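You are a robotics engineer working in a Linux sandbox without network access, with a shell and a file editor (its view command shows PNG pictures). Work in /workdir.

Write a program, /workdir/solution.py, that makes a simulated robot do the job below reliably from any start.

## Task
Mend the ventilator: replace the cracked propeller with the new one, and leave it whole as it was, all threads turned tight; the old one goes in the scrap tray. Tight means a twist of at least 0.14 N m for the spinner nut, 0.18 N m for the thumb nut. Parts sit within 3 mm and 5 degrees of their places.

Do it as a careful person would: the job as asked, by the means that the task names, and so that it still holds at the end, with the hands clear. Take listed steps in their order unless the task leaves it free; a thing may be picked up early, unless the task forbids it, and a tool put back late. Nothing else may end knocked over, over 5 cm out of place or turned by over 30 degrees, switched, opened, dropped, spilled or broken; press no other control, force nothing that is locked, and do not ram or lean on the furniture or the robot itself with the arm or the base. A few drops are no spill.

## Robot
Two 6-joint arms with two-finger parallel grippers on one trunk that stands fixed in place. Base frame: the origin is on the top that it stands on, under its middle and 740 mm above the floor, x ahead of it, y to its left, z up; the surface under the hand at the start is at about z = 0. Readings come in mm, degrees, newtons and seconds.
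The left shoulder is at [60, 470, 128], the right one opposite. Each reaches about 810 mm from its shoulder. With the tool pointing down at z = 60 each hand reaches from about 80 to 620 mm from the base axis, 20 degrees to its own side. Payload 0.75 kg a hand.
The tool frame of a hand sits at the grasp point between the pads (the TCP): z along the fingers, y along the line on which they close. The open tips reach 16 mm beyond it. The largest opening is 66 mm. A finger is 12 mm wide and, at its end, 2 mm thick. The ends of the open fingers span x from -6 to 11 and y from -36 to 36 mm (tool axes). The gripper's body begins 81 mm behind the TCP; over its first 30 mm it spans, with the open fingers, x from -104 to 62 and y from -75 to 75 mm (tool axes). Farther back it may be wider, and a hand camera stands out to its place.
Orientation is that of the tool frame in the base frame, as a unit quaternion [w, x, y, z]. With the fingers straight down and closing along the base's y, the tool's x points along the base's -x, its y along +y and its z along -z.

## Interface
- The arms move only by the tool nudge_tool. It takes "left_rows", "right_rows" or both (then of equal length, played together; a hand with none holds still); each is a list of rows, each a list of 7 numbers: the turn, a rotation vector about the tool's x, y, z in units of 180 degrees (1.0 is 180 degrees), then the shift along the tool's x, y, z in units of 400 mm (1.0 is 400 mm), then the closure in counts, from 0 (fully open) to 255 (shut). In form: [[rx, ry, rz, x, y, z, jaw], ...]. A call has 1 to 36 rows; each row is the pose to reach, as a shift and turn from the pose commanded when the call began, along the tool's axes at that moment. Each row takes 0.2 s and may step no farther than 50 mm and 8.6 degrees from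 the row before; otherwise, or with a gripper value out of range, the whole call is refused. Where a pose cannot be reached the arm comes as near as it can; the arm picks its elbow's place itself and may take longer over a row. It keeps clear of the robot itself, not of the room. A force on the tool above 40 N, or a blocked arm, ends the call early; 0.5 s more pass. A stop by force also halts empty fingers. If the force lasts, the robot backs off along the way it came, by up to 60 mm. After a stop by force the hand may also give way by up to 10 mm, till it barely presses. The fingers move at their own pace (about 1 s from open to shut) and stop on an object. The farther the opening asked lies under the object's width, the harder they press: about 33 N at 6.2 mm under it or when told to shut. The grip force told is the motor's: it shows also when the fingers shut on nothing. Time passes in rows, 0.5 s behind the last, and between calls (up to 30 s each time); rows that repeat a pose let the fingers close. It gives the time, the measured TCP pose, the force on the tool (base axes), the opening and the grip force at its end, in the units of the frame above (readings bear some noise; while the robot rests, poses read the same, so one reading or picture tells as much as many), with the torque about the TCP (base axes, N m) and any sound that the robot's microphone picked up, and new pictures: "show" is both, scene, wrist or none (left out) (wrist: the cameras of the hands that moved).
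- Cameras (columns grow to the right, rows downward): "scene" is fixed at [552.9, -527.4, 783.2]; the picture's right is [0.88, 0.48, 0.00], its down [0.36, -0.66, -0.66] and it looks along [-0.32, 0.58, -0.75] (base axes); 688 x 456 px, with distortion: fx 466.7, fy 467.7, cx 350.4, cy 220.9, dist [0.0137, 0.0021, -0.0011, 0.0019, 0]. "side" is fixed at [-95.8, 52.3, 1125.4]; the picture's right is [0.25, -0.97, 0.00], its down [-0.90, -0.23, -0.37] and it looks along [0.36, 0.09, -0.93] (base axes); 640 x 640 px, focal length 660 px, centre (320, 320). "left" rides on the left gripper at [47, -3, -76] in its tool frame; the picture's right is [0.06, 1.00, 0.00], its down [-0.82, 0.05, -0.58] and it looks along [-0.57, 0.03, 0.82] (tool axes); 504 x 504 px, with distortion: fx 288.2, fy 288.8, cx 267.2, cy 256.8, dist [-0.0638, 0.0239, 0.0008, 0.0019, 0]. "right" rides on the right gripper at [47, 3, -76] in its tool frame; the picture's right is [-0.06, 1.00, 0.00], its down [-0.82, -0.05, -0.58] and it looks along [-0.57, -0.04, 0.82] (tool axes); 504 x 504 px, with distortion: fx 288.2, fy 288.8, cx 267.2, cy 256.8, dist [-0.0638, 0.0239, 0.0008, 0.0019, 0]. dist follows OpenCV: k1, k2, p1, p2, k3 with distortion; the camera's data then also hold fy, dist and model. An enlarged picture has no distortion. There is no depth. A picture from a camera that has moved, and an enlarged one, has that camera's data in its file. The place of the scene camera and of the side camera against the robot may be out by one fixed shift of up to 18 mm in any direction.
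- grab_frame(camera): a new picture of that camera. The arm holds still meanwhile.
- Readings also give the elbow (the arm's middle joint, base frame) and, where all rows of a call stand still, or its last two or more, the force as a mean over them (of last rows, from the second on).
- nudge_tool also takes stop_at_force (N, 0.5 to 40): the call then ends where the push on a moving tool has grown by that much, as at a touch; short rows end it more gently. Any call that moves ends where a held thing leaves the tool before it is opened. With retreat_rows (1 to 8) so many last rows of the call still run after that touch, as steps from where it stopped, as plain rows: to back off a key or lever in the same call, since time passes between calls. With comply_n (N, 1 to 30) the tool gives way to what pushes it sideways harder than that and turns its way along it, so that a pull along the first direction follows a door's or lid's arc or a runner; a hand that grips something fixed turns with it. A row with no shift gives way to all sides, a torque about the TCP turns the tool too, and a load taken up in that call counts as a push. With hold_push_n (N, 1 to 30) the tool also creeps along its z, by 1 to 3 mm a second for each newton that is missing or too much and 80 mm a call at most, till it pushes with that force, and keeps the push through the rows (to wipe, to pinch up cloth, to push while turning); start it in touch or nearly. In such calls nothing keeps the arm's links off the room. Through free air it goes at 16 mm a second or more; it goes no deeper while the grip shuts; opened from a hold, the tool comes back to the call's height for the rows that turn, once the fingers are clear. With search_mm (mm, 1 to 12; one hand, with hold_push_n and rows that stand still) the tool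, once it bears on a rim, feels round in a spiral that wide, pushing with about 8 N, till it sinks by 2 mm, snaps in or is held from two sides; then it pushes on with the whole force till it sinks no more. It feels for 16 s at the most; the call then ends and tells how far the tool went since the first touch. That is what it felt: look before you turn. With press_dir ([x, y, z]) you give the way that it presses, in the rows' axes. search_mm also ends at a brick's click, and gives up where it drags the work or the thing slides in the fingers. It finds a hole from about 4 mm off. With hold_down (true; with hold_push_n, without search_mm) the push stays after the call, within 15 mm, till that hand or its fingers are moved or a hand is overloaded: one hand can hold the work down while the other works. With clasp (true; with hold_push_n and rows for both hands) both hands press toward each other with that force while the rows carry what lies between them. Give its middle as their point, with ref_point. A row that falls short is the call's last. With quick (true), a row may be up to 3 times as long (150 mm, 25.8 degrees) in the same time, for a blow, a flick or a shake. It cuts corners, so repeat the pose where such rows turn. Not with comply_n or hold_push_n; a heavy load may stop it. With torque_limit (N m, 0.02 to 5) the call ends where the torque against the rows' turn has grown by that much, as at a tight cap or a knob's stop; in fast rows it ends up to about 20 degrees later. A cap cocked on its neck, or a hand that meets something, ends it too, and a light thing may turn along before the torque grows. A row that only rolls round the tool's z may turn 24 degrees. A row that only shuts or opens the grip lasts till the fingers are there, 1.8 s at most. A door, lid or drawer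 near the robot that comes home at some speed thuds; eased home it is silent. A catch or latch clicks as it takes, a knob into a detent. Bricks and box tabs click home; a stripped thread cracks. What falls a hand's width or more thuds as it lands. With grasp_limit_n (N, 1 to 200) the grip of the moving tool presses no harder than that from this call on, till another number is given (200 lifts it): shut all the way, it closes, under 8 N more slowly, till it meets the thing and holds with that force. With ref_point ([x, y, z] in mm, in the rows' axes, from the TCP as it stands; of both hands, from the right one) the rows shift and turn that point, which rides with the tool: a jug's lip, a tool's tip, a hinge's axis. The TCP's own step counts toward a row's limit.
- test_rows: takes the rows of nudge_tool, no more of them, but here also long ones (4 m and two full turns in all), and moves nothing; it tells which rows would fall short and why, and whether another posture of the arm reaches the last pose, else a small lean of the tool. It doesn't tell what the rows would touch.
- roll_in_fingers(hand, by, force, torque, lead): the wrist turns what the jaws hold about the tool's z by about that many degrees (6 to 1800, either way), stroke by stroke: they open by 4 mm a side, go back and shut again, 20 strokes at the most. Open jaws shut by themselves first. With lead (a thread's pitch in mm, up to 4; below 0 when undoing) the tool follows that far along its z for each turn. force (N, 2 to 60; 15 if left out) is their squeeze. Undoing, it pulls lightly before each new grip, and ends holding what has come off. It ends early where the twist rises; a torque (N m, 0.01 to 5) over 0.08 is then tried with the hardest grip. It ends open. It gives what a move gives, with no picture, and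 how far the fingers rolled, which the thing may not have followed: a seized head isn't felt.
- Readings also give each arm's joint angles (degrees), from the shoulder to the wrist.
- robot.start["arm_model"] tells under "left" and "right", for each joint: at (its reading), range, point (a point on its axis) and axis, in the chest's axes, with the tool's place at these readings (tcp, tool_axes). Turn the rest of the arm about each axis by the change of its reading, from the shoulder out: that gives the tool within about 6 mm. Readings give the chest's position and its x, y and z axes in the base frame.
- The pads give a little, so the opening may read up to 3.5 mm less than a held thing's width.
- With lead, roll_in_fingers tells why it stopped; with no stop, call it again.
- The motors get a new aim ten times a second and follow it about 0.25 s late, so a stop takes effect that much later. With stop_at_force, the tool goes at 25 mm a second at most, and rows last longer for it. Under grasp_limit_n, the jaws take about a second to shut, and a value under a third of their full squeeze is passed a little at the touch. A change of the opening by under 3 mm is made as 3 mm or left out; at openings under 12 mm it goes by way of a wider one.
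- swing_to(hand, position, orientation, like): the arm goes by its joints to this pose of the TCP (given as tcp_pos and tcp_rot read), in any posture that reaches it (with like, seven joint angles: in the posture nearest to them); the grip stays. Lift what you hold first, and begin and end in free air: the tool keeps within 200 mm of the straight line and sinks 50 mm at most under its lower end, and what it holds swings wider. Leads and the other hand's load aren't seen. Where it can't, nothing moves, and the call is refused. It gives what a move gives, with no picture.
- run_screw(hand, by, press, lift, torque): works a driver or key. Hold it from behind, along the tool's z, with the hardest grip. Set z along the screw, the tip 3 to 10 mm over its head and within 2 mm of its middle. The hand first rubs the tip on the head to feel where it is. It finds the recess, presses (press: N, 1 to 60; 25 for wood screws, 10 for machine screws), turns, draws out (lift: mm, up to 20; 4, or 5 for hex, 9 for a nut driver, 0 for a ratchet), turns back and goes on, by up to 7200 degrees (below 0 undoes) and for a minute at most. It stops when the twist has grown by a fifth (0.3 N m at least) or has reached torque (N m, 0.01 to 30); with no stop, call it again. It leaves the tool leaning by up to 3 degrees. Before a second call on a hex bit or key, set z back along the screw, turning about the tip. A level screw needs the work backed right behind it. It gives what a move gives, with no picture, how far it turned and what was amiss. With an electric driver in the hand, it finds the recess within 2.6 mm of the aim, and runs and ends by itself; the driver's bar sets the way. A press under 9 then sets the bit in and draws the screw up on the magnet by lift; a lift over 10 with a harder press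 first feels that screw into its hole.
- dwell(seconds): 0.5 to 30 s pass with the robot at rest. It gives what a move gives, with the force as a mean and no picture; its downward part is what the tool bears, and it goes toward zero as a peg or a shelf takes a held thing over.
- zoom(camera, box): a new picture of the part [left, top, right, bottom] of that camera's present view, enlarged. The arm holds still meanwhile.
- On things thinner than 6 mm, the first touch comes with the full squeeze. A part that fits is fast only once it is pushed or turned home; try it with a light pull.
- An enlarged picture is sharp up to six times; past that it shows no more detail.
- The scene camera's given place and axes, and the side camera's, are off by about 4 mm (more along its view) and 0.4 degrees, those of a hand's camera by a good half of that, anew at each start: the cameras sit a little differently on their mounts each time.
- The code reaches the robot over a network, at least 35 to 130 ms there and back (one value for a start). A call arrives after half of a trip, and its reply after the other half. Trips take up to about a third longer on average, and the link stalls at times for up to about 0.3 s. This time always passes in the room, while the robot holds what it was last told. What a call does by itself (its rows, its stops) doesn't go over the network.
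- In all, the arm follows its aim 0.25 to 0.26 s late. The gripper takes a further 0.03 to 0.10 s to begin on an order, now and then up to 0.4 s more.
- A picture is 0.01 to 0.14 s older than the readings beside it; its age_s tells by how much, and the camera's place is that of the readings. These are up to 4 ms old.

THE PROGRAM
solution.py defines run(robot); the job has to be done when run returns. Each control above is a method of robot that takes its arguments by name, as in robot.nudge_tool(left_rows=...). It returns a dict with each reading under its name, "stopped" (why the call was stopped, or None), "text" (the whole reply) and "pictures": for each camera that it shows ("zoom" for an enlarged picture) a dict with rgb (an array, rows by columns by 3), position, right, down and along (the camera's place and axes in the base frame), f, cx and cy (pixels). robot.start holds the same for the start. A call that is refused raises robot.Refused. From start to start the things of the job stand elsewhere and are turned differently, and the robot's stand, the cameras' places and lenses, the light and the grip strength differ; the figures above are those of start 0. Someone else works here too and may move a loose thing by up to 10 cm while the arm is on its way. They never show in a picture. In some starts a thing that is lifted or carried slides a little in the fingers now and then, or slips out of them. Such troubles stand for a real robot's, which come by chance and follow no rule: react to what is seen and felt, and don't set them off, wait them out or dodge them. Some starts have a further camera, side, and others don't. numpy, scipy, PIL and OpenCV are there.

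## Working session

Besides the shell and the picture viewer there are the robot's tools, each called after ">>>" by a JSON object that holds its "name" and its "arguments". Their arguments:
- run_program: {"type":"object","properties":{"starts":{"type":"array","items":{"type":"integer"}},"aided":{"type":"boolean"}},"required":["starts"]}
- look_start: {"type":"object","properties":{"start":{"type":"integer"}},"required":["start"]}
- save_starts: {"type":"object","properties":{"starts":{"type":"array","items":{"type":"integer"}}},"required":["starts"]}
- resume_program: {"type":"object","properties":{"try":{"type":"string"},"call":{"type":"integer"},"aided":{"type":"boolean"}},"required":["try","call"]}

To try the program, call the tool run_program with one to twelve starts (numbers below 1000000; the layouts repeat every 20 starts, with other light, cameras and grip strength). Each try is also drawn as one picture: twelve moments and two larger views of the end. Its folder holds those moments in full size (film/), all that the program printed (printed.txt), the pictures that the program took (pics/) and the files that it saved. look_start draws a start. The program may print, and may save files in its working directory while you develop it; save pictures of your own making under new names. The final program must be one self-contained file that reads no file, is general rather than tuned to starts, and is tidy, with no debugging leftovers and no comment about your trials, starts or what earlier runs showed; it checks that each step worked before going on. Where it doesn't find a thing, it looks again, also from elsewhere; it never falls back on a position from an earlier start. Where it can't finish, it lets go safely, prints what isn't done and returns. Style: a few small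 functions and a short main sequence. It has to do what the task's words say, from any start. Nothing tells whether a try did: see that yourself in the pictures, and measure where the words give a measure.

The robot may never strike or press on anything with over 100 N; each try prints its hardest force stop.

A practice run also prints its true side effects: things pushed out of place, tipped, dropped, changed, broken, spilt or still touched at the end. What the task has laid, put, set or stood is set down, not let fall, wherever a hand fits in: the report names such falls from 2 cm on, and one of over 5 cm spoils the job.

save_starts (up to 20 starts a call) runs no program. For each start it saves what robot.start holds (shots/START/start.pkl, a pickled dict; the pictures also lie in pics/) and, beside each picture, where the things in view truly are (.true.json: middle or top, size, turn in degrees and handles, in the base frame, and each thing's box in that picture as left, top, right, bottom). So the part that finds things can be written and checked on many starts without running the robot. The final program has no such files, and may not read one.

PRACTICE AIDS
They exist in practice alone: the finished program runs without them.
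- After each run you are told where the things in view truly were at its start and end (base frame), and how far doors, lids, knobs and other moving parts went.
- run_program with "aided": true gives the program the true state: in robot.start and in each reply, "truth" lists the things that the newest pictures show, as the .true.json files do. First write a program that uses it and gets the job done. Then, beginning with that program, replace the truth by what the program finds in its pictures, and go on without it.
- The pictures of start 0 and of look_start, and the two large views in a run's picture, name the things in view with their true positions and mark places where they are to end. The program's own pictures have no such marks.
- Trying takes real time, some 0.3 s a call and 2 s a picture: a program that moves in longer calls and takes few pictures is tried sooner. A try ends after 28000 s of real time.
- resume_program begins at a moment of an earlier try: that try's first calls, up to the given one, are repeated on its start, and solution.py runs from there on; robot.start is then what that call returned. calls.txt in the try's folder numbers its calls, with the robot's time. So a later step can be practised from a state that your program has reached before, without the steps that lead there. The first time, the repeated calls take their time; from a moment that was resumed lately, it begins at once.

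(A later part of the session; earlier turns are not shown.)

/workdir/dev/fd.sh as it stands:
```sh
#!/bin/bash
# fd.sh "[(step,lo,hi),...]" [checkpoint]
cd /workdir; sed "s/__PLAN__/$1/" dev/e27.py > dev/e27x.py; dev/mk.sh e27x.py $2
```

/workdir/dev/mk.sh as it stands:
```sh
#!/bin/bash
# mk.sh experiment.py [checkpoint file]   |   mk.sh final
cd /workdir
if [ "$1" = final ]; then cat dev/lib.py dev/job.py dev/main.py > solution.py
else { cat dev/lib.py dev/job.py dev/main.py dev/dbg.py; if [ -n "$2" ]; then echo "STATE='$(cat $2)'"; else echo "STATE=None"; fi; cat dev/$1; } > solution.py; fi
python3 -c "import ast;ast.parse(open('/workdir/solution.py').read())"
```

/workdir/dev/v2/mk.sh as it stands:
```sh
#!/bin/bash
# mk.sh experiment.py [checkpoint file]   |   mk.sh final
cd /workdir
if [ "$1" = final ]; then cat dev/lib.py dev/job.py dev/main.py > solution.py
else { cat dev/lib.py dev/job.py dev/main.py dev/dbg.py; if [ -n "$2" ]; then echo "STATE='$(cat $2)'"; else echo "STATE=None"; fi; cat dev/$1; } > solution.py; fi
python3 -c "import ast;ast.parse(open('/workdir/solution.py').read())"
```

```bash
cd /workdir; cat dev/lib.py | sed -n 331,600p; cat dev/main.py; cat dev/e27.py; cat dev/dbg.py; cat dev/e17.py
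```

```text
        self.home = Pose(model['tcp'] + chest, Rotation.from_matrix(np.array(model['tool_axes']).T).as_matrix())
        self.shoulder = raised(self.pivots[0], self.pivots[1, 2])
        self.sense = float(np.sign(self.axes[5] @ self.home.R[:, 2]))
        self.read(robot.start)
        self.aim, self.sag, self.stiction = self.q.copy(), np.zeros(6), STICTION.copy()
        self.error, self.rise = np.zeros(6), 0
        self.mount = self.pose.inverse() @ View(robot.start['pictures'][name]).pose

    def forward(self, q, tip=(0, 0, 0)):
        """The tool's pose, and how a degree of each joint shifts the point `tip` and turns the tool."""
        link, pivots, axes = Pose(), [], []
        for R, pivot, axis in zip(turn(self.axes * (q - self.zero)[:, None]), self.pivots, self.axes):
            pivots.append(link(pivot))
            axes.append(link.R @ axis)
            link = link @ Pose(pivot - R @ pivot, R)
        tool = link @ self.home
        return tool, np.vstack([np.radians(np.cross(axes, tool(tip) - pivots)).T, np.transpose(axes)])

    def truly(self, q, tip=(0, 0, 0)):
        tool, J = self.forward(q + self.error, tip)
        return Pose(tool.p + self.rise * UP, tool.R), J

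    def solve(self, goal, q):
        """The readings near `q` at which the tool is truly at `goal`. A light pull keeps a straight wrist from flipping."""
        pull = np.diag([1e-4, 1e-4, 1e-4, 0.01, 1e-4, 1e-4])
        for _ in range(40):
            tool, J = self.truly(q)
            miss = np.r_[goal.p - tool.p, turn_of(goal.R @ tool.R.T)]
            step = np.linalg.solve(J.T @ J + pull, J.T @ miss - pull[3] * (q + self.error))
            q = q + step / max(1, np.abs(step).max() / 15)
            if np.abs(step).max() < 0.002 and np.abs(miss).max() < 3 and (self.range[:, 0] < q).all() and (q < self.range[:, 1]).all():
                return q
        raise Trouble(f'the {self.name} arm cannot reach {goal.p.round()}')

    def reaches(self, pose, reach=REACH):
        return np.linalg.norm(pose((0, 0, -WRIST)) - self.shoulder) < reach

    def drawn_in(self, pose, reach):
        """The pose, brought toward the shoulder till it is within that reach."""
        while not self.reaches(pose, reach):
            pose = pose.moved(unit(raised(self.shoulder - pose.p, 0)))
        return pose

    def facing(self, point, lean=0, swing=0):
        """The tool turned away from the shoulder (and on by `swing`), its fingers leaning outward."""
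        return leaning(bearing(point - self.shoulder) + swing, lean)

    def lookout(self, point, height, back=30, swing=0):
        """A pose within reach from which the camera has `point` in clear view."""
        R = self.facing(point, 0, swing)
        pose = Pose(raised(point, height) + back * R[:, 0], R)
        while not self.reaches(pose) and pose.p[2] > CLEAR + 25:
            pose = pose.moved(-5 * UP)
        return self.drawn_in(pose, REACH)

    @property
    def pose(self):
        return self.truly(self.q)[0]

    @property
    def wrist(self):
        return self.q[5] * self.sense

    @property
    def foot(self):
        return self.pose(self.held.p)

    def read(self, reply):
        name = self.name
        self.width, self.pull, self.twist = reply[name + '_width'], -reply[name + '_force'][2], reply[name + '_moment'][2]
        q = np.array(reply[name + '_joint angles'])[JOINTS]
        tool, J = self.forward(q)
        self.q = q + np.linalg.solve(J[:3].T @ J[:3] + 3 * np.eye(6), J[:3].T @ (reply[name + '_tcp_pos'] - tool.p))
        return reply

    def send(self, rows, aim, may_stop=False, **options):
        reply = self.read(self.robot.nudge_tool(**{self.name + '_rows': rows}, **options))
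        stopped = reply['stopped']
        if 'out of reach' in reply['text']:
            self.adrift = True
            stopped = stopped or np.abs(aim - self.q).max() > 7 and 'at the end of its reach'
        self.aim = self.q.copy() if stopped else aim
        if self.load and self.width < self.load_width - 6:
            part, self.load = self.load, None
            part.pose = (self.pose @ self.held).levelled(0)
            raise Trouble(f'the {part.name} slipped out of the fingers')
        if stopped and not may_stop:
            raise Trouble(f'the {self.name} arm was {stopped}')
        return stopped

    def anchor(self):
        """Commands the present aim outright, since rows that fell short leave it open what the arm was last told."""
        goal = self.forward(self.aim)[0]
        self.read(self.robot.swing_to(hand=self.name, position=goal.p.tolist(), like=np.insert(self.aim, 2, 0).tolist(),
                                      orientation=np.roll(Rotation.from_matrix(goal.R).as_quat(), 1).tolist()))
        self.adrift = False

    def play(self, aims, may_stop=False):
        for first in range(0, len(aims), 36):
            origin, part = self.forward(self.aim)[0].inverse(), aims[first:first + 36]
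            steps = [origin @ self.forward(q)[0] for q in part]
            rows = [[*(turn_of(s.R) / 180).tolist(), *(s.p / 400).tolist(), self.jaw] for s in steps]
            if self.send(rows, part[-1], may_stop):
                break

    def move(self, goal, step=25, press=False, gain=0.4):
        """Goes straight to `goal`, leading each joint by its friction. With `press` the lead stays on."""
        here, goal = self.pose, self.drawn_in(goal, STRETCH)
        shift, rotvec = goal.p - here.p, turn_of(goal.R @ here.R.T)
        n = int(np.ceil(max(np.linalg.norm(shift) / step, np.linalg.norm(rotvec) / 5, 1)))
        q, aims = self.q, []
        for k in np.arange(1, n + 1) / n:
            before, q = q, self.solve(here.moved(k * shift, k * rotvec), q)
            way = np.clip((q - before) / 0.06, -1, 1)
            aims.append(q + self.sag + self.stiction * way)
        self.play([(self.aim + aims[0]) / 2] + aims + [aims[-1], aims[-1]] + ([] if press else [q + self.sag]), press)
        if self.adrift and goal.p[2] > CLEAR - 30:
            self.anchor()
        elif not press and not self.adrift:
            short = np.clip(q - self.q, -1, 1) * (0.7 if np.linalg.norm(shift) > 30 else gain)
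            self.sag = self.sag + 0.7 * short
            self.stiction = np.clip(self.stiction + 0.3 * short * way, 0.5 * STICTION, 1.6 * STICTION)

    def travel(self, goal, height=CLEAR):
        """Up to `height`, across, and on to `goal`, with the wrist wound the right way round."""
        here, wrist = self.pose, self.sense * self.solve(self.drawn_in(goal, STRETCH), np.r_[self.q[:5], 0])[5]
        far = not here.near(goal, 15, 20)
        if far and here.p[2] < height - 10:
            self.move(Pose(raised(here.p, height), here.R))
        if abs(wrist - self.wrist) > 100:
            self.wind_to(wrist)
        if far and goal.p[2] < height - 10:
            self.move(Pose(raised(goal.p, height), goal.R))
        self.move(goal)

    def trim(self, point, tip=(0, 0, 0), within=0.6):
        """Brings the tool's point `tip` over `point` with the two joints that stick least."""
        for _ in range(6):
            tool, J = self.truly(self.q, tip)
            if self.adrift or apart(point, tool(tip)) < within:
                break
            lever, step = J[:2, [0, 4]], np.zeros(6)
            step[[0, 4]] = np.clip(np.linalg.solve(lever, (point - tool(tip))[:2]), -1.5, 1.5)
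            step[[0, 4]] *= np.abs(step[[0, 4]]) * np.linalg.norm(lever, axis=0) > 0.5 * within
            q = self.q + step
            rest = np.where(step, q + self.sag, self.aim)
            self.play([rest + self.stiction * np.sign(step)] * 2 + [rest])
            self.sag = self.sag + 0.4 * np.clip(q - self.q, -0.5, 0.5) * (step != 0)

    def settle(self, goal, tip=(0, 0, 0), within=0.6):
        for _ in range(3):
            self.move(goal, 8, gain=0.7)
            if abs(self.pose.p[2] - goal.p[2]) < 1.5 and apart(self.pose.p, goal.p) < 2.5:
                break
        self.trim(goal(tip), tip, within)

    def dip(self, depth):
        """Presses the tool down by the shoulder alone, which keeps it from drifting sideways."""
        step = np.zeros(6)
        step[1] = -depth / self.truly(self.q)[1][2, 1]
        start = self.q + self.sag + self.stiction * np.sign(step)
        self.play([start + k * step for k in (0, 0.25, 0.5, 0.75, 1, 1, 1)], may_stop=True)

    def roll(self, degrees, step=23.5, **options):
        """Turns the tool about its fingers, clockwise as seen from the wrist."""
        n = int(np.ceil(abs(degrees) / step)) or 1
        angles = (degrees * np.arange(1, n + 1) / n + 180) % 360 - 180
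        rows = [[0, 0, float(a) / 180, 0, 0, 0, self.jaw] for a in angles]
        return self.send(rows, self.aim + [0, 0, 0, 0, 0, degrees * self.sense], bool(options), **options)

    def wind_to(self, angle, **options):
        return self.roll(angle - self.aim[5] * self.sense, **options)

    def relax(self):
        self.play([self.q + self.sag])

    def open(self, width=66):
        self.load, self.jaw = None, int(round(255 * (1 - width / 66)))
        self.play([self.aim])

    def close(self, part):
        self.jaw = 255
        self.play([self.aim])
        if not -8 < self.width - part.width < 4:
            raise Trouble(f'the fingers closed to {self.width} mm, not on the {part.name}')
        self.load, self.load_width, self.held = part, self.width, self.pose.inverse() @ part.pose

    def holding(self, point, R):
        """The tool's pose, turned much like `R`, that has the held part upright with its foot at `point`."""
        R = turn(np.degrees(np.cross(R @ self.held.R[:, 2], UP))) @ R
        return Pose(point - R @ self.held.p, R)

    def look(self):
        """A picture with the fingers blanked out."""
        view = View(self.robot.grab_frame(camera=self.name)['pictures'][self.name])
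        view.pose = self.pose @ self.mount
        for side in (-1, 1):
            view.blank(view.project(self.pose((FINGER_OUTLINE + (0, self.width / 2, 0)) * (1, side, 1))))
        return view

    def seek(self, name, sight, around, height=200):
        """Tries to `sight` a thing from above `around` and then from the places round about."""
        for offset in ((0, 0), (-110, 0), (0, 110), (0, -110), (50, 0), (-110, 110), (-110, -110)):
            spot = around.moved((*offset, 0))
            if apart(spot.p, self.shoulder) > 200:
                self.travel(self.lookout(spot.p, height))
                seen = sight(spot)
                if seen:
                    return seen
        raise Trouble(f'the {name} is nowhere to be seen')

    def place_camera(self, spot):
        """Measures where the camera sits from the open fingertips in its picture, over some spot where they stand out."""
        for offset in ((0, 0, 0), (0, -40, 0), (-40, 40, 0), (40, 40, 0)):
            self.travel(self.lookout(spot + offset, 290), 270)
            view = self.look()
            view.pose, view.clear = self.mount, np.ones_like(view.clear)
            tips = best_of(view.fit(FINGERS, Pose(), UPRIGHT, (reach, 0.7 * reach, 8, 4, 2, 2)) for reach in (4, 10, 20, 30))
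            if tips:
                self.mount = tips.inverse() @ self.mount
                return
        raise Trouble(f'the {self.name} camera does not show its fingers')

    def calibrate(self, seat, guess):
        """Looks at the panel on its `seat` from several sides, to learn the arm's errors and the ventilator's pose."""
        self.fan = self.seek('ventilator', lambda spot: self.look().find(PANEL, spot, 230), guess @ Pose(seat), 290).levelled(0)
        mount, sightings = self.mount, []
        for height, back, swing in ((280, 150, 0), (210, 90, -45), (185, 30, 0), (210, 90, 45), (185, 130, 15),
                                    (250, 60, -20), (250, 60, 30), (220, 110, -10)):
            self.travel(self.lookout(self.fan.p, height, back, swing))
            view = self.look()
            seen = view.find(PANEL, self.fan @ Pose(seat), 40)
            if seen and seen.hits > 270:
                sightings.append((self.q, view.pose.inverse() @ seen))
                self.explain(sightings, seat, mount)
            if len(sightings) == 5:
                break
        if len(sightings) < 3:
            raise Trouble(f'the {self.name} camera does not show the ventilator clearly')

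    def explain(self, sightings, seat, mount):
        """Takes on the joint errors, height, camera tilt and ventilator pose that agree best with the sightings."""
        fan, spread = self.fan, (0.3, 0.4, 3, 2, 4, 2, 0.3, 0.3, 100, 100, 20)

        def misfit(x):
            self.error, self.rise = np.r_[0, x[:5]], x[5]
            self.mount = Pose(FINGERTIP, turn((x[6], x[7], 0))) @ Pose(-FINGERTIP) @ mount
            self.fan = fan.moved((x[8], x[9], 0), x[10] * UP)
            offs = [(self.fan @ Pose(seat)).inverse() @ self.truly(q)[0] @ self.mount @ seen for q, seen in sightings]
            return np.r_[np.ravel([(off.p / 0.3, turn_of(off.R) / 0.1) for off in offs]), x / spread]
        near = least_squares(misfit, np.zeros(11), method='lm').x
        misfit(least_squares(misfit, near, loss='soft_l1', max_nfev=30).x)


def attempt(robot, action, recover=None, tries=7):
    """Tries an action till it works, recovering in between, and tells whether it did."""
    for k in range(tries):
        try:
            if k and recover:
                recover()
            action()
            return True
        except (Trouble, robot.Refused) as trouble:
            print('Trouble:', trouble)
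    return False


def run(robot):
    job = Job(robot)
    if not attempt(robot, job.survey, tries=2):
        print('Not done: the whole job, for want of a clear sight of the ventilator.')
        return
    steps = job.steps()
    while steps and attempt(robot, steps[0][2], steps[0][1].recover):
        steps.pop(0)
    for hand in (job.left, job.right):
        attempt(robot, lambda: job.leave(hand), tries=3)
    print('Not done: ' + '; '.join(step[0] for step in steps) if steps else 'The ventilator is mended.')
# forced drops in the horizontal carry of a step: DROP = {start: (step, fraction)}
import os
PLAN=__PLAN__
_move=Hand.move; DONE_DROP=[False]; STEPNO=[-1]
def move(self,goal,*a,**k):
    here=self.pose
    if self.load and not DONE_DROP[0] and STEPNO[0]==DROP[0] and apart(here.p,goal.p)>120:
        DONE_DROP[0]=True; part=self.load
        f=DROP[1]; g=here.moved(f*(goal.p-here.p),f*turn_of(goal.R@here.R.T))
        _move(self,g); self.open(min(part.width+25,66)); time.sleep(1)
        part.pose=(self.pose@self.held).levelled(0); T={}
        for cam in ('scene',self.name): T.update(truth(self.robot.grab_frame(camera=cam)))
        t=T.get(TN[_names()[id(part.shape)]])
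        builtins.print('DROPPED',part.name,DROP,t and (np.array(t['centre'])-[*FAN,0],t['tilt']))
        raise Trouble('forced drop')
    return _move(self,goal,*a,**k)
Hand.move=move
def run(robot):
    global FAN,DROP
    robot=Counted(robot)
    try:
        T=truth(robot.start) if not STATE else None
        first,job=restore(robot) if STATE else ('0',Job(robot))
        if not STATE:
            FAN=T['spinner nut']['centre'][:2]
            rng=np.random.default_rng(int(abs(np.array(robot.start['left_tcp_pos'])).sum()*1000)+int(np.asarray(robot.start['pictures']['scene']['rgb']).sum()))
            st,lo,hi=PLAN[rng.integers(len(PLAN))]; DROP=(st,round(rng.uniform(lo,hi),2))
            job.survey()
        else: DONE_DROP[0]=True; DROP=(int(first.split('_')[0]),0)
        again=first.endswith('t'); first=int(first.split('_')[0])
        for i,(name,part,step) in list(enumerate(job.steps()))[first:DROP[0]+1]:
            TAG[0]=name; STEPNO[0]=i; print('STEP',i,name)
            for k in range(4):
                try:
                    if k or again: again=False; part.recover()
                    step(); break
                except (Trouble,robot.Refused) as e:
                    if 'forced' not in str(e): print('TROUBLE',str(e)[:70])
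                    checkpoint(f'{i}_{k}t',job)
            else: print('GAVE UP'); return
        print('DONE')
    finally: save()
import pickle, base64, zlib
np.set_printoptions(precision=2, suppress=True, linewidth=220)
import builtins
_OUT=open('dbg.txt','w')
def print(*a):
    builtins.print(*a,file=_OUT,flush=True)
    if str(a[0]).startswith(('TROUBLE','GAVE','DONE')): builtins.print(*a)
LOG=[]; TAG=['']; CALLS=[0]; LAST=[None]
class Counted:
    def __init__(s,robot): s._r=robot
    def __getattr__(s,n):
        a=getattr(s._r,n)
        if n in ('start','Refused'): return a
        def f(**k):
            CALLS[0]+=1
            LAST[0]=a(**k); return LAST[0]
        return f
SEEN=set()
def freeze(o):
    if isinstance(o,Counted): return ('@robot',)
    if isinstance(o,Shape): return ('@shape',_names()[id(o)])
    if type(o).__name__ in ('Pose','Hand','Job','Part','Nut','Panel','Propeller'):
        if id(o) in SEEN: return ('@obj',type(o).__name__,id(o),None)
        SEEN.add(id(o)); return ('@obj',type(o).__name__,id(o),{k:freeze(v) for k,v in o.__dict__.items()})
    if isinstance(o,dict): return {k:freeze(v) for k,v in o.items() if k not in ('pictures','truth','arm_model')}
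    if isinstance(o,list): return [freeze(v) for v in o]
    if isinstance(o,np.ndarray): return ('@arr',o.tolist())
    if isinstance(o,np.generic): return o.item()
    return o
def thaw(o,robot,seen):
    if isinstance(o,tuple) and o and o[0]=='@robot': return robot
    if isinstance(o,tuple) and o and o[0]=='@shape': return globals()[o[1]]
    if isinstance(o,tuple) and o and o[0]=='@arr': return np.array(o[1])
    if isinstance(o,tuple) and o and o[0]=='@obj':
        if o[2] not in seen:
            x=seen[o[2]]=object.__new__(globals()[o[1]]); x.__dict__.update(thaw(o[3],robot,seen))
        return seen[o[2]]
    if isinstance(o,dict): return {k:thaw(v,robot,seen) for k,v in o.items()}
    if isinstance(o,list): return [thaw(v,robot,seen) for v in o]
    return o
def checkpoint(tag,state):
    SEEN.clear()
    open(f'ck_{tag}.txt','w').write(base64.b64encode(zlib.compress(pickle.dumps((CALLS[0],tag,freeze(state))))).decode())
    print('CHECKPOINT',tag,'call',CALLS[0])
def restore(robot):
    n,tag,s=pickle.loads(zlib.decompress(base64.b64decode(STATE))); CALLS[0]=n
    return tag,thaw(s,robot,{})
def record(hand,picture,view):
    LOG.append(dict(tag=TAG[0],pic=picture,hand=hand.name,q=hand.q,error=hand.error.copy(),w=hand.width,cam=(view.pose.p,view.pose.R),mount=(hand.mount.p,hand.mount.R),p=hand.pose.p,R=hand.pose.R))
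def save(): pickle.dump(LOG,open('log.pkl','wb'))
def truth(r):
    t=r['truth']; t=t['things'] if isinstance(t,dict) else t
    return {x['name']:x for x in t if 'centre' in x}
def tshow(robot,*names,cam='scene'):
    r=robot.grab_frame(camera=cam)
    if 'truth' not in r: return {}
    T=truth(r)
    for n in names:
        if n in T: print('   truth',n,T[n]['centre'],'yaw',T[n]['yaw'],'tilt',T[n]['tilt'],T[n]['foot_top_z'])
    return T
def show(h,tag=''):
    r=h.reply; P=h.pose
    print(f'{tag:10s} t={r["clock"]} p',P.p,'rot',turn_of(P.R@DOWN.T),'F',h.force,'M',np.array(r[h.name+'_moment']),'w',h.width,'g',r[h.name+'_grip_force'],'q6 %.1f'%h.q[5],'a-q',h.aim-h.q,r['stopped'] or '')
def extra(r):
    for l in r['text'].split('\n'):
        if not l.startswith(('left_','right_','chest','clock','left joints','right joints')): print('   >',l)
def snap(h,tag):
    TAG[0]=tag; v=h.look(); TAG[0]=''; return v
def other(robot,cam,tag,box=None):
    r=robot.zoom(camera=cam,box=box) if box else robot.grab_frame(camera=cam)
    LOG.append(dict(tag=tag,pic=r['pictures']['zoom' if box else cam])); return r

# ---- hooks
import time
def _hook(cls,name,before=None,after=None):
    f=getattr(cls,name)
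    def g(self,*a,**k):
        if before: before(self,*a,**k)
        r=f(self,*a,**k)
        if after: after(self,r,*a,**k)
        return r
    setattr(cls,name,g)
TRUTH={}
def _look(h,view,*a):
    pic=LAST[0]['pictures'][h.name]; record(h,pic,view); LOG[-1]['tag']=TAG[0]; view.idx=len(LOG)-1
    if 'truth' in LAST[0]:
        T=truth(LAST[0]); TRUTH.clear(); TRUTH.update(T); LOG[-1]['truth']=T
    if h.load: LOG[-1]['held']=(h.load.name,h.held.p,h.held.R)
_hook(Hand,'look',after=_look)
def _names():
    return {id(v):k for k,v in globals().items() if isinstance(v,Shape)}
TN={'THUMB_NUT':'thumb nut','SPINNER':'spinner nut','PANEL':'louvre panel','NEW_PROPELLER':'propeller','OLD_PROPELLER':'cracked propeller','TRAY':'scrap tray'}
DEPTH=[0]
def _rep(kind):
    def after(v,r,shape,start,*a,**k):
        if kind=='find': DEPTH[0]-=1
        if DEPTH[0] or shape is FINGERS: return
        n=_names()[id(shape)]; t=TRUTH.get(TN.get(n))
        ts='' if not t else f" truth {t['centre'][:2]} foot {t['foot_top_z'][0]} tilt {t['tilt']} yaw {t['yaw']}"
        if LOG: LOG[-1].setdefault('fits',[]).append((n,(start.p,start.R),r and (r.p,r.R)))
        print(f'   {kind} #{getattr(v,"idx","?")} {n}',(f'{r.p} rot {turn_of(r.R)} moved {r.p-start.p} hits {r.hits} {r.share:.2f}' if r else 'NONE')+ts)
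    return after
_hook(View,'fit',after=_rep('fit')); _hook(View,'find',before=lambda *a,**k:DEPTH.__setitem__(0,DEPTH[0]+1),after=_rep('find'))
def _mv(h,r,goal,*a,**k):
    P=h.pose; print(f"  {h.name[0]} move t={h.reply['clock']} c{CALLS[0]} to {goal.p} miss {P.p-goal.p} rot {turn_of(P.R@goal.R.T)} F {h.force} w {h.width}",'PRESS' if k.get('press') else '')
_hook(Hand,'move',after=_mv)
_hook(Hand,'trim',after=lambda h,r,point,tip=(0,0,0),*a,**k:print(f"  {h.name[0]} trim c{CALLS[0]} miss {h.pose(tip)-point}"))
_hook(Hand,'roll',after=lambda h,r,d,**k:print(f"  {h.name[0]} roll {d:.0f} t={h.reply['clock']} q6 {h.q[5]:.1f} a-q {h.aim[5]-h.q[5]:.2f} Mz {h.twist} p {h.pose.p} F {h.force} w {h.width}",r or '') if h.load else None)
_hook(Hand,'close',after=lambda h,r,part:print(f"  {h.name[0]} close {part.name} w {h.width} g {h.reply[h.name+'_grip_force']} held {h.held.p}"))
_hook(Hand,'explain',after=lambda h,r,*a,**k:print(f"  {h.name[0]} error {h.error} rise {h.rise:.2f} fan {h.fan.p} {turn_of(h.fan.R)[2]:.2f}"))
def _snd(h,r,*a,**k):
    for l in r['text'].split('\n'):
        if 'sound' in l or 'heard' in l or l.startswith('stopped') or 'out of reach' in l: print('   >>',l)

_hook(Nut,'tighten',after=lambda n,r,idle:print('  TIGHTEN',n.name,r,'idle',idle,'turns',round(n.turns,2)))
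def _rd(h,r,*a): h.reply=r; h.force=np.array(r[h.name+'_force'])
_hook(Hand,'read',after=_rd)
_hook(Part,'inspect',after=lambda p,r:print('  INSPECT',p.name,None if r is None else f'{r.p-p.seat.p} tilt {r.tilt:.1f} hits {r.hits} {r.share:.2f}'))
def _h0(p): p._h=p.hand.held; DEPTH[0]=1
def _h1(p,r):
    DEPTH[0]=0; h=p.hand; a,b=h.pose@p._h,h.pose@h.held; t=TRUTH.get(TN[_names()[id(p.shape)]]); del p._h
    print(f'  HOLD #{len(LOG)-1}',p.name,'NONE' if (a.p==b.p).all() else f'moved {b.p-a.p} tilt {b.tilt:.1f} at {b.p}','' if not t else f"truth {t['centre'][:2]} foot {t['foot_top_z'][0]} tilt {t['tilt']}")
_hook(Part,'check_hold',before=_h0,after=_h1)
for _c in (Part,Nut): _hook(_c,'slide_on',after=lambda p,r,aim:print('  SLIDE_ON',p.name,r,p.hand.foot-p.seat.p))
_hook(Hand,'read',after=_snd)
_hook(Hand,'anchor',after=lambda h,r:print('   >> ANCHOR aim-q',h.aim-h.q,'sag',h.sag))
Hand.adrift=False
_attempt=attempt
def run(robot):
    robot=Counted(robot)
    try:
        first,job=restore(robot) if STATE else ('0',Job(robot))
        if not STATE and not attempt(robot,job.survey,tries=2): print('GAVE UP survey'); return
        again=first.endswith('t'); first=int(first.split('_')[0])
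        for i,(name,part,step) in list(enumerate(job.steps()))[first:]:
            TAG[0]=name; print('STEP',i,name)
            if not again: checkpoint(str(i),job)
            for k in range(7):
                try:
                    if k or again: again=False; part.recover()
                    step(); break
                except (Trouble,robot.Refused) as e:
                    print('TROUBLE',e); checkpoint(f'{i}_{k}t',job)
                    r=other(robot,'scene','trouble')
                    if 'truth' in r: print('  TRUTH',{k:(t['centre'],t['tilt']) for k,t in truth(r).items()})
            else: print('GAVE UP'); return
        job.rest(job.left)
        print('DONE',job.left.reply['clock'])
    finally: save()
```

```bash
cd /workdir; dev/fd.sh "[(3,0.0,1.0),(4,0.1,1.0),(4,0.4,0.9),(3,0.1,0.8)]"
```

```text
(no output)
```

>>> {"name": "run_program", "arguments": {"starts": [240,241,242,243,244,245,246,247,248,249,250,251], "aided": true}}

```text
start 240: the program ran to its end; ended at 479 s after 270 calls; force stops 0; side effects: none; picture: runs/067_start240/film.png
truly, at the start (base frame, mm): propeller middle [184.0, -102.0, 16.0], turned 41.0 degrees; louvre panel middle [307.0, 100.0, 105.0], turned -90.0 degrees; spinner nut middle [320.0, 100.0, 83.0], turned -90.0 degrees; thumb nut middle [213.0, 100.0, 100.0], turned -90.0 degrees; cracked propeller middle [321.0, 100.0, 54.0], turned -90.0 degrees; scrap tray top [420.0, -150.0, 4.0], turned -90.0 degrees; scrap tray middle [420.0, -150.0, 15.0], turned -90.0 degrees; fan leaflet middle [528.0, 476.0, 133.0], turned -94.0 degrees
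truly, at the end (base frame, mm): propeller middle [320.0, 101.0, 54.0], turned 12.0 degrees; louvre panel middle [44.0, 189.0, 20.0], turned -90.0 degrees; spinner nut middle [309.0, 303.0, 13.0], turned -64.0 degrees; thumb nut middle [225.0, 278.0, 10.0], turned 21.0 degrees; cracked propeller middle [421.0, -144.0, 20.0], turned -113.0 degrees; scrap tray top [420.0, -150.0, 4.0], turned -90.0 degrees; scrap tray middle [420.0, -150.0, 15.0], turned -90.0 degrees; fan leaflet middle [528.0, 476.0, 133.0], turned -94.0 degrees
DROPPED new propeller (4, 0.9) (array([  8., -20.,  91.]), 9)
DONE

start 241: the program ran to its end; ended at 499 s after 277 calls; force stops 0; side effects: none; picture: runs/067_start241/film.png
truly, at the start (base frame, mm): propeller middle [175.0, -70.0, 16.0], turned 162.0 degrees; louvre panel middle [407.0, 100.0, 105.0], turned -90.0 degrees; spinner nut middle [420.0, 100.0, 83.0], turned -90.0 degrees; thumb nut middle [313.0, 100.0, 100.0], turned -90.0 degrees; cracked propeller middle [421.0, 100.0, 54.0], turned -90.0 degrees; scrap tray top [520.0, -150.0, 4.0], turned -90.0 degrees; scrap tray middle [520.0, -150.0, 15.0], turned -90.0 degrees
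truly, at the end (base frame, mm): propeller middle [419.0, 100.0, 54.0], turned 135.0 degrees; louvre panel middle [142.0, 195.0, 20.0], turned -90.0 degrees; spinner nut middle [409.0, 302.0, 13.0], turned -76.0 degrees; thumb nut middle [323.0, 279.0, 10.0], turned 19.0 degrees; cracked propeller middle [520.0, -144.0, 20.0], turned -111.0 degrees; scrap tray top [520.0, -150.0, 4.0], turned -90.0 degrees
DROPPED new propeller (4, 0.6) (array([-91., -57., 102.]), 3)
DONE

start 242: the program ran to its end; ended at 729 s after 295 calls; force stops 0; side effects: none; picture: runs/067_start242/film.png
truly, at the start (base frame, mm): propeller middle [174.0, -109.0, 16.0], turned 121.0 degrees; louvre panel middle [357.0, 100.0, 105.0], turned -90.0 degrees; spinner nut middle [370.0, 100.0, 83.0], turned -90.0 degrees; thumb nut middle [263.0, 100.0, 100.0], turned -90.0 degrees; cracked propeller middle [371.0, 100.0, 54.0], turned -90.0 degrees; scrap tray top [470.0, -150.0, 4.0], turned -90.0 degrees; scrap tray middle [470.0, -150.0, 15.0], turned -90.0 degrees
truly, at the end (base frame, mm): propeller middle [359.0, 80.0, 85.0], turned 96.0 degrees; louvre panel middle [93.0, 194.0, 20.0], turned -90.0 degrees; spinner nut middle [361.0, 304.0, 13.0], turned -63.0 degrees; thumb nut middle [275.0, 280.0, 10.0], turned 21.0 degrees; cracked propeller middle [472.0, -151.0, 20.0], turned -113.0 degrees; scrap tray top [470.0, -150.0, 4.0], turned -90.0 degrees; scrap tray middle [470.0, -150.0, 15.0], turned -90.0 degrees
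DROPPED new propeller (4, 0.82) (array([-11., -20.,  85.]), 34)
TROUBLE the new propeller is nowhere to be seen
TROUBLE the new propeller is nowhere to be seen
TROUBLE the new propeller is nowhere to be seen
GAVE UP

start 243: the program ran to its end; ended at 465 s after 260 calls; force stops 0; side effects: none; picture: runs/067_start243/film.png
truly, at the start (base frame, mm): propeller middle [181.0, -140.0, 16.0], turned 112.0 degrees; louvre panel middle [357.0, 100.0, 105.0], turned -90.0 degrees; spinner nut middle [370.0, 100.0, 83.0], turned -90.0 degrees; thumb nut middle [263.0, 100.0, 100.0], turned -90.0 degrees; cracked propeller middle [371.0, 100.0, 54.0], turned -90.0 degrees; scrap tray top [470.0, -150.0, 4.0], turned -90.0 degrees; scrap tray middle [470.0, -150.0, 15.0], turned -90.0 degrees; fan leaflet middle [634.0, 333.0, 133.0], turned -92.0 degrees
truly, at the end (base frame, mm): propeller middle [369.0, 100.0, 54.0], turned 126.0 degrees; louvre panel middle [94.0, 199.0, 20.0], turned -90.0 degrees; spinner nut middle [359.0, 302.0, 13.0], turned -65.0 degrees; thumb nut middle [275.0, 278.0, 10.0], turned 20.0 degrees; cracked propeller middle [473.0, -151.0, 20.0], turned -113.0 degrees; scrap tray top [470.0, -150.0, 4.0], turned -90.0 degrees; scrap tray middle [470.0, -150.0, 15.0], turned -90.0 degrees
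DROPPED new propeller (4, 0.56) (array([ -76., -181.,   16.]), 0)
DONE

start 244: the program ran to its end; ended at 395 s after 226 calls; force stops 0; side effects: none; picture: runs/067_start244/film.png
truly, at the start (base frame, mm): propeller middle [121.0, -186.0, 16.0], turned -105.0 degrees; louvre panel middle [207.0, 50.0, 105.0], turned -90.0 degrees; spinner nut middle [220.0, 50.0, 83.0], turned -90.0 degrees; thumb nut middle [113.0, 50.0, 100.0], turned -90.0 degrees; cracked propeller middle [221.0, 50.0, 54.0], turned -90.0 degrees; scrap tray top [320.0, -200.0, 4.0], turned -90.0 degrees; scrap tray middle [320.0, -200.0, 15.0], turned -90.0 degrees; fan leaflet middle [456.0, 418.0, 133.0], turned -106.0 degrees
truly, at the end (base frame, mm): propeller middle [121.0, -186.0, 16.0], turned -105.0 degrees; louvre panel middle [-50.0, 203.0, 20.0], turned -89.0 degrees; spinner nut middle [212.0, 252.0, 13.0], turned -32.0 degrees; thumb nut middle [129.0, 229.0, 10.0], turned 56.0 degrees; cracked propeller middle [323.0, -199.0, 20.0], turned -123.0 degrees; scrap tray top [320.0, -200.0, 4.0], turned -90.0 degrees; scrap tray middle [320.0, -200.0, 15.0], turned -90.0 degrees; fan leaflet middle [456.0, 418.0, 133.0], turned -106.0 degrees
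DROPPED cracked propeller (3, 0.75) (array([  80., -226.,   32.]), 13)
DONE

start 245: the program ran to its end; ended at 463 s after 256 calls; force stops 0; side effects: none; picture: runs/067_start245/film.png
truly, at the start (base frame, mm): propeller middle [71.0, -181.0, 16.0], turned 35.0 degrees; louvre panel middle [257.0, 50.0, 105.0], turned -90.0 degrees; spinner nut middle [270.0, 50.0, 83.0], turned -90.0 degrees; thumb nut middle [163.0, 50.0, 100.0], turned -90.0 degrees; cracked propeller middle [271.0, 50.0, 54.0], turned -90.0 degrees; scrap tray top [370.0, -200.0, 4.0], turned -90.0 degrees; scrap tray middle [370.0, -200.0, 15.0], turned -90.0 degrees; fan leaflet middle [484.0, 399.0, 133.0], turned -104.0 degrees
truly, at the end (base frame, mm): propeller middle [270.0, 51.0, 54.0], turned 16.0 degrees; louvre panel middle [-7.0, 201.0, 20.0], turned -90.0 degrees; spinner nut middle [261.0, 252.0, 13.0], turned -52.0 degrees; thumb nut middle [175.0, 229.0, 10.0], turned 56.0 degrees; cracked propeller middle [372.0, -197.0, 20.0], turned -117.0 degrees; scrap tray top [370.0, -200.0, 4.0], turned -90.0 degrees; scrap tray middle [370.0, -200.0, 15.0], turned -90.0 degrees; fan leaflet middle [484.0, 399.0, 133.0], turned -104.0 degrees
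DROPPED new propeller (4, 0.63) (array([-71., -87., 101.]), 0)
DONE

start 246: the program ran to its end; ended at 417 s after 224 calls; force stops 0; side effects: none; picture: runs/067_start246/film.png
truly, at the start (base frame, mm): propeller middle [125.0, -180.0, 16.0], turned -140.0 degrees; louvre panel middle [257.0, 100.0, 105.0], turned -90.0 degrees; spinner nut middle [270.0, 100.0, 83.0], turned -90.0 degrees; thumb nut middle [163.0, 100.0, 100.0], turned -90.0 degrees; cracked propeller middle [271.0, 100.0, 54.0], turned -90.0 degrees; scrap tray top [370.0, -150.0, 4.0], turned -90.0 degrees; scrap tray middle [370.0, -150.0, 15.0], turned -90.0 degrees; fan leaflet middle [439.0, 457.0, 133.0], turned -77.0 degrees
truly, at the end (base frame, mm): propeller middle [125.0, -180.0, 16.0], turned -140.0 degrees; louvre panel middle [-6.0, 195.0, 20.0], turned -90.0 degrees; spinner nut middle [262.0, 303.0, 13.0], turned -56.0 degrees; thumb nut middle [178.0, 279.0, 10.0], turned -26.0 degrees; cracked propeller middle [372.0, -148.0, 20.0], turned -141.0 degrees; scrap tray top [370.0, -150.0, 4.0], turned -90.0 degrees; scrap tray middle [370.0, -150.0, 15.0], turned -90.0 degrees; fan leaflet middle [439.0, 457.0, 133.0], turned -77.0 degrees
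DROPPED cracked propeller (3, 0.93) (array([  93., -244.,   20.]), 0)
DONE

start 247: the program ran to its end; ended at 491 s after 273 calls; force stops 0; side effects: none; picture: runs/067_start247/film.png
truly, at the start (base frame, mm): propeller middle [161.0, -123.0, 16.0], turned -152.0 degrees; louvre panel middle [357.0, 100.0, 105.0], turned -90.0 degrees; spinner nut middle [370.0, 100.0, 83.0], turned -90.0 degrees; thumb nut middle [263.0, 100.0, 100.0], turned -90.0 degrees; cracked propeller middle [371.0, 100.0, 54.0], turned -90.0 degrees; scrap tray top [470.0, -150.0, 4.0], turned -90.0 degrees; scrap tray middle [470.0, -150.0, 15.0], turned -90.0 degrees
truly, at the end (base frame, mm): propeller middle [371.0, 99.0, 54.0], turned -138.0 degrees; louvre panel middle [93.0, 193.0, 20.0], turned -90.0 degrees; spinner nut middle [360.0, 304.0, 13.0], turned -76.0 degrees; thumb nut middle [275.0, 278.0, 10.0], turned 21.0 degrees; cracked propeller middle [470.0, -148.0, 20.0], turned -111.0 degrees; scrap tray top [470.0, -150.0, 4.0], turned -90.0 degrees; scrap tray middle [470.0, -150.0, 15.0], turned -90.0 degrees
DROPPED new propeller (4, 0.28) (array([-173., -208.,   16.]), 0)
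DONE

start 248: the program ran to its end; ended at 438 s after 248 calls; force stops 0; side effects: none; picture: runs/067_start248/film.png
truly, at the start (base frame, mm): propeller middle [207.0, -90.0, 16.0], turned 56.0 degrees; louvre panel middle [407.0, 50.0, 105.0], turned -90.0 degrees; spinner nut middle [420.0, 50.0, 83.0], turned -90.0 degrees; thumb nut middle [313.0, 50.0, 100.0], turned -90.0 degrees; cracked propeller middle [421.0, 50.0, 54.0], turned -90.0 degrees; scrap tray top [520.0, -200.0, 4.0], turned -90.0 degrees; scrap tray middle [520.0, -200.0, 15.0], turned -90.0 degrees; fan leaflet middle [673.0, 243.0, 133.0], turned -81.0 degrees
truly, at the end (base frame, mm): propeller middle [207.0, -90.0, 16.0], turned 56.0 degrees; louvre panel middle [144.0, 187.0, 20.0], turned -90.0 degrees; spinner nut middle [411.0, 254.0, 13.0], turned -65.0 degrees; thumb nut middle [324.0, 230.0, 10.0], turned 23.0 degrees; cracked propeller middle [520.0, -201.0, 20.0], turned -155.0 degrees; scrap tray top [520.0, -200.0, 4.0], turned -90.0 degrees; scrap tray middle [520.0, -200.0, 15.0], turned -90.0 degrees
TROUBLE the fingers closed to 35.3 mm, not on the spinner nut
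DROPPED cracked propeller (3, 0.25) (array([ 21., -29.,  92.]), 19)
DONE

start 249: the program ran to its end; ended at 451 s after 250 calls; force stops 0; side effects: none; picture: runs/067_start249/film.png
truly, at the start (base frame, mm): propeller middle [86.0, -179.0, 16.0], turned -112.0 degrees; louvre panel middle [207.0, 50.0, 105.0], turned -90.0 degrees; spinner nut middle [220.0, 50.0, 83.0], turned -90.0 degrees; thumb nut middle [113.0, 50.0, 100.0], turned -90.0 degrees; cracked propeller middle [221.0, 50.0, 54.0], turned -90.0 degrees; scrap tray top [320.0, -200.0, 4.0], turned -90.0 degrees; scrap tray middle [320.0, -200.0, 15.0], turned -90.0 degrees; fan leaflet middle [476.0, 256.0, 133.0], turned -91.0 degrees
truly, at the end (base frame, mm): propeller middle [86.0, -179.0, 16.0], turned -112.0 degrees; louvre panel middle [-56.0, 203.0, 20.0], turned -90.0 degrees; spinner nut middle [212.0, 251.0, 13.0], turned -64.0 degrees; thumb nut middle [125.0, 228.0, 10.0], turned 55.0 degrees; cracked propeller middle [322.0, -199.0, 20.0], turned -142.0 degrees; scrap tray top [320.0, -200.0, 4.0], turned -90.0 degrees; scrap tray middle [320.0, -200.0, 15.0], turned -90.0 degrees; fan leaflet middle [476.0, 256.0, 133.0], turned -91.0 degrees
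TROUBLE the cracked propeller slipped out of the fingers
DROPPED cracked propeller (3, 0.29) (array([ 37., -61., 100.]), 25)
DONE

start 250: the program ran to its end; ended at 411 s after 230 calls; force stops 0; side effects: none; picture: runs/067_start250/film.png
truly, at the start (base frame, mm): propeller middle [174.0, -65.0, 16.0], turned 84.0 degrees; louvre panel middle [407.0, 50.0, 105.0], turned -90.0 degrees; spinner nut middle [420.0, 50.0, 83.0], turned -90.0 degrees; thumb nut middle [313.0, 50.0, 100.0], turned -90.0 degrees; cracked propeller middle [421.0, 50.0, 54.0], turned -90.0 degrees; scrap tray top [520.0, -200.0, 4.0], turned -90.0 degrees; scrap tray middle [520.0, -200.0, 15.0], turned -90.0 degrees
truly, at the end (base frame, mm): propeller middle [174.0, -65.0, 16.0], turned 84.0 degrees; louvre panel middle [144.0, 184.0, 20.0], turned -90.0 degrees; spinner nut middle [409.0, 253.0, 13.0], turned -74.0 degrees; thumb nut middle [325.0, 229.0, 10.0], turned 22.0 degrees; cracked propeller middle [521.0, -200.0, 20.0], turned -111.0 degrees; scrap tray top [519.0, -200.0, 4.0], turned -90.0 degrees; scrap tray middle [519.0, -200.0, 15.0], turned -90.0 degrees
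DROPPED cracked propeller (3, 0.89) (array([  88., -243.,   20.]), 0)
DONE

start 251: the program ran to its end; ended at 422 s after 236 calls; force stops 0; side effects: none; picture: runs/067_start251/film.png
truly, at the start (base frame, mm): propeller middle [168.0, -111.0, 16.0], turned -20.0 degrees; louvre panel middle [357.0, 100.0, 105.0], turned -90.0 degrees; spinner nut middle [370.0, 100.0, 83.0], turned -90.0 degrees; thumb nut middle [263.0, 100.0, 100.0], turned -90.0 degrees; cracked propeller middle [371.0, 100.0, 54.0], turned -90.0 degrees; scrap tray top [470.0, -150.0, 4.0], turned -90.0 degrees; scrap tray middle [470.0, -150.0, 15.0], turned -90.0 degrees
truly, at the end (base frame, mm): propeller middle [168.0, -111.0, 16.0], turned -20.0 degrees; louvre panel middle [93.0, 206.0, 20.0], turned -90.0 degrees; spinner nut middle [362.0, 303.0, 13.0], turned -64.0 degrees; thumb nut middle [277.0, 280.0, 10.0], turned 20.0 degrees; cracked propeller middle [474.0, -148.0, 20.0], turned -127.0 degrees; scrap tray top [470.0, -150.0, 4.0], turned -90.0 degrees; scrap tray middle [470.0, -150.0, 15.0], turned -90.0 degrees
DROPPED cracked propeller (3, 0.33) (array([ 27., -82., 101.]), 0)
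DONE
```

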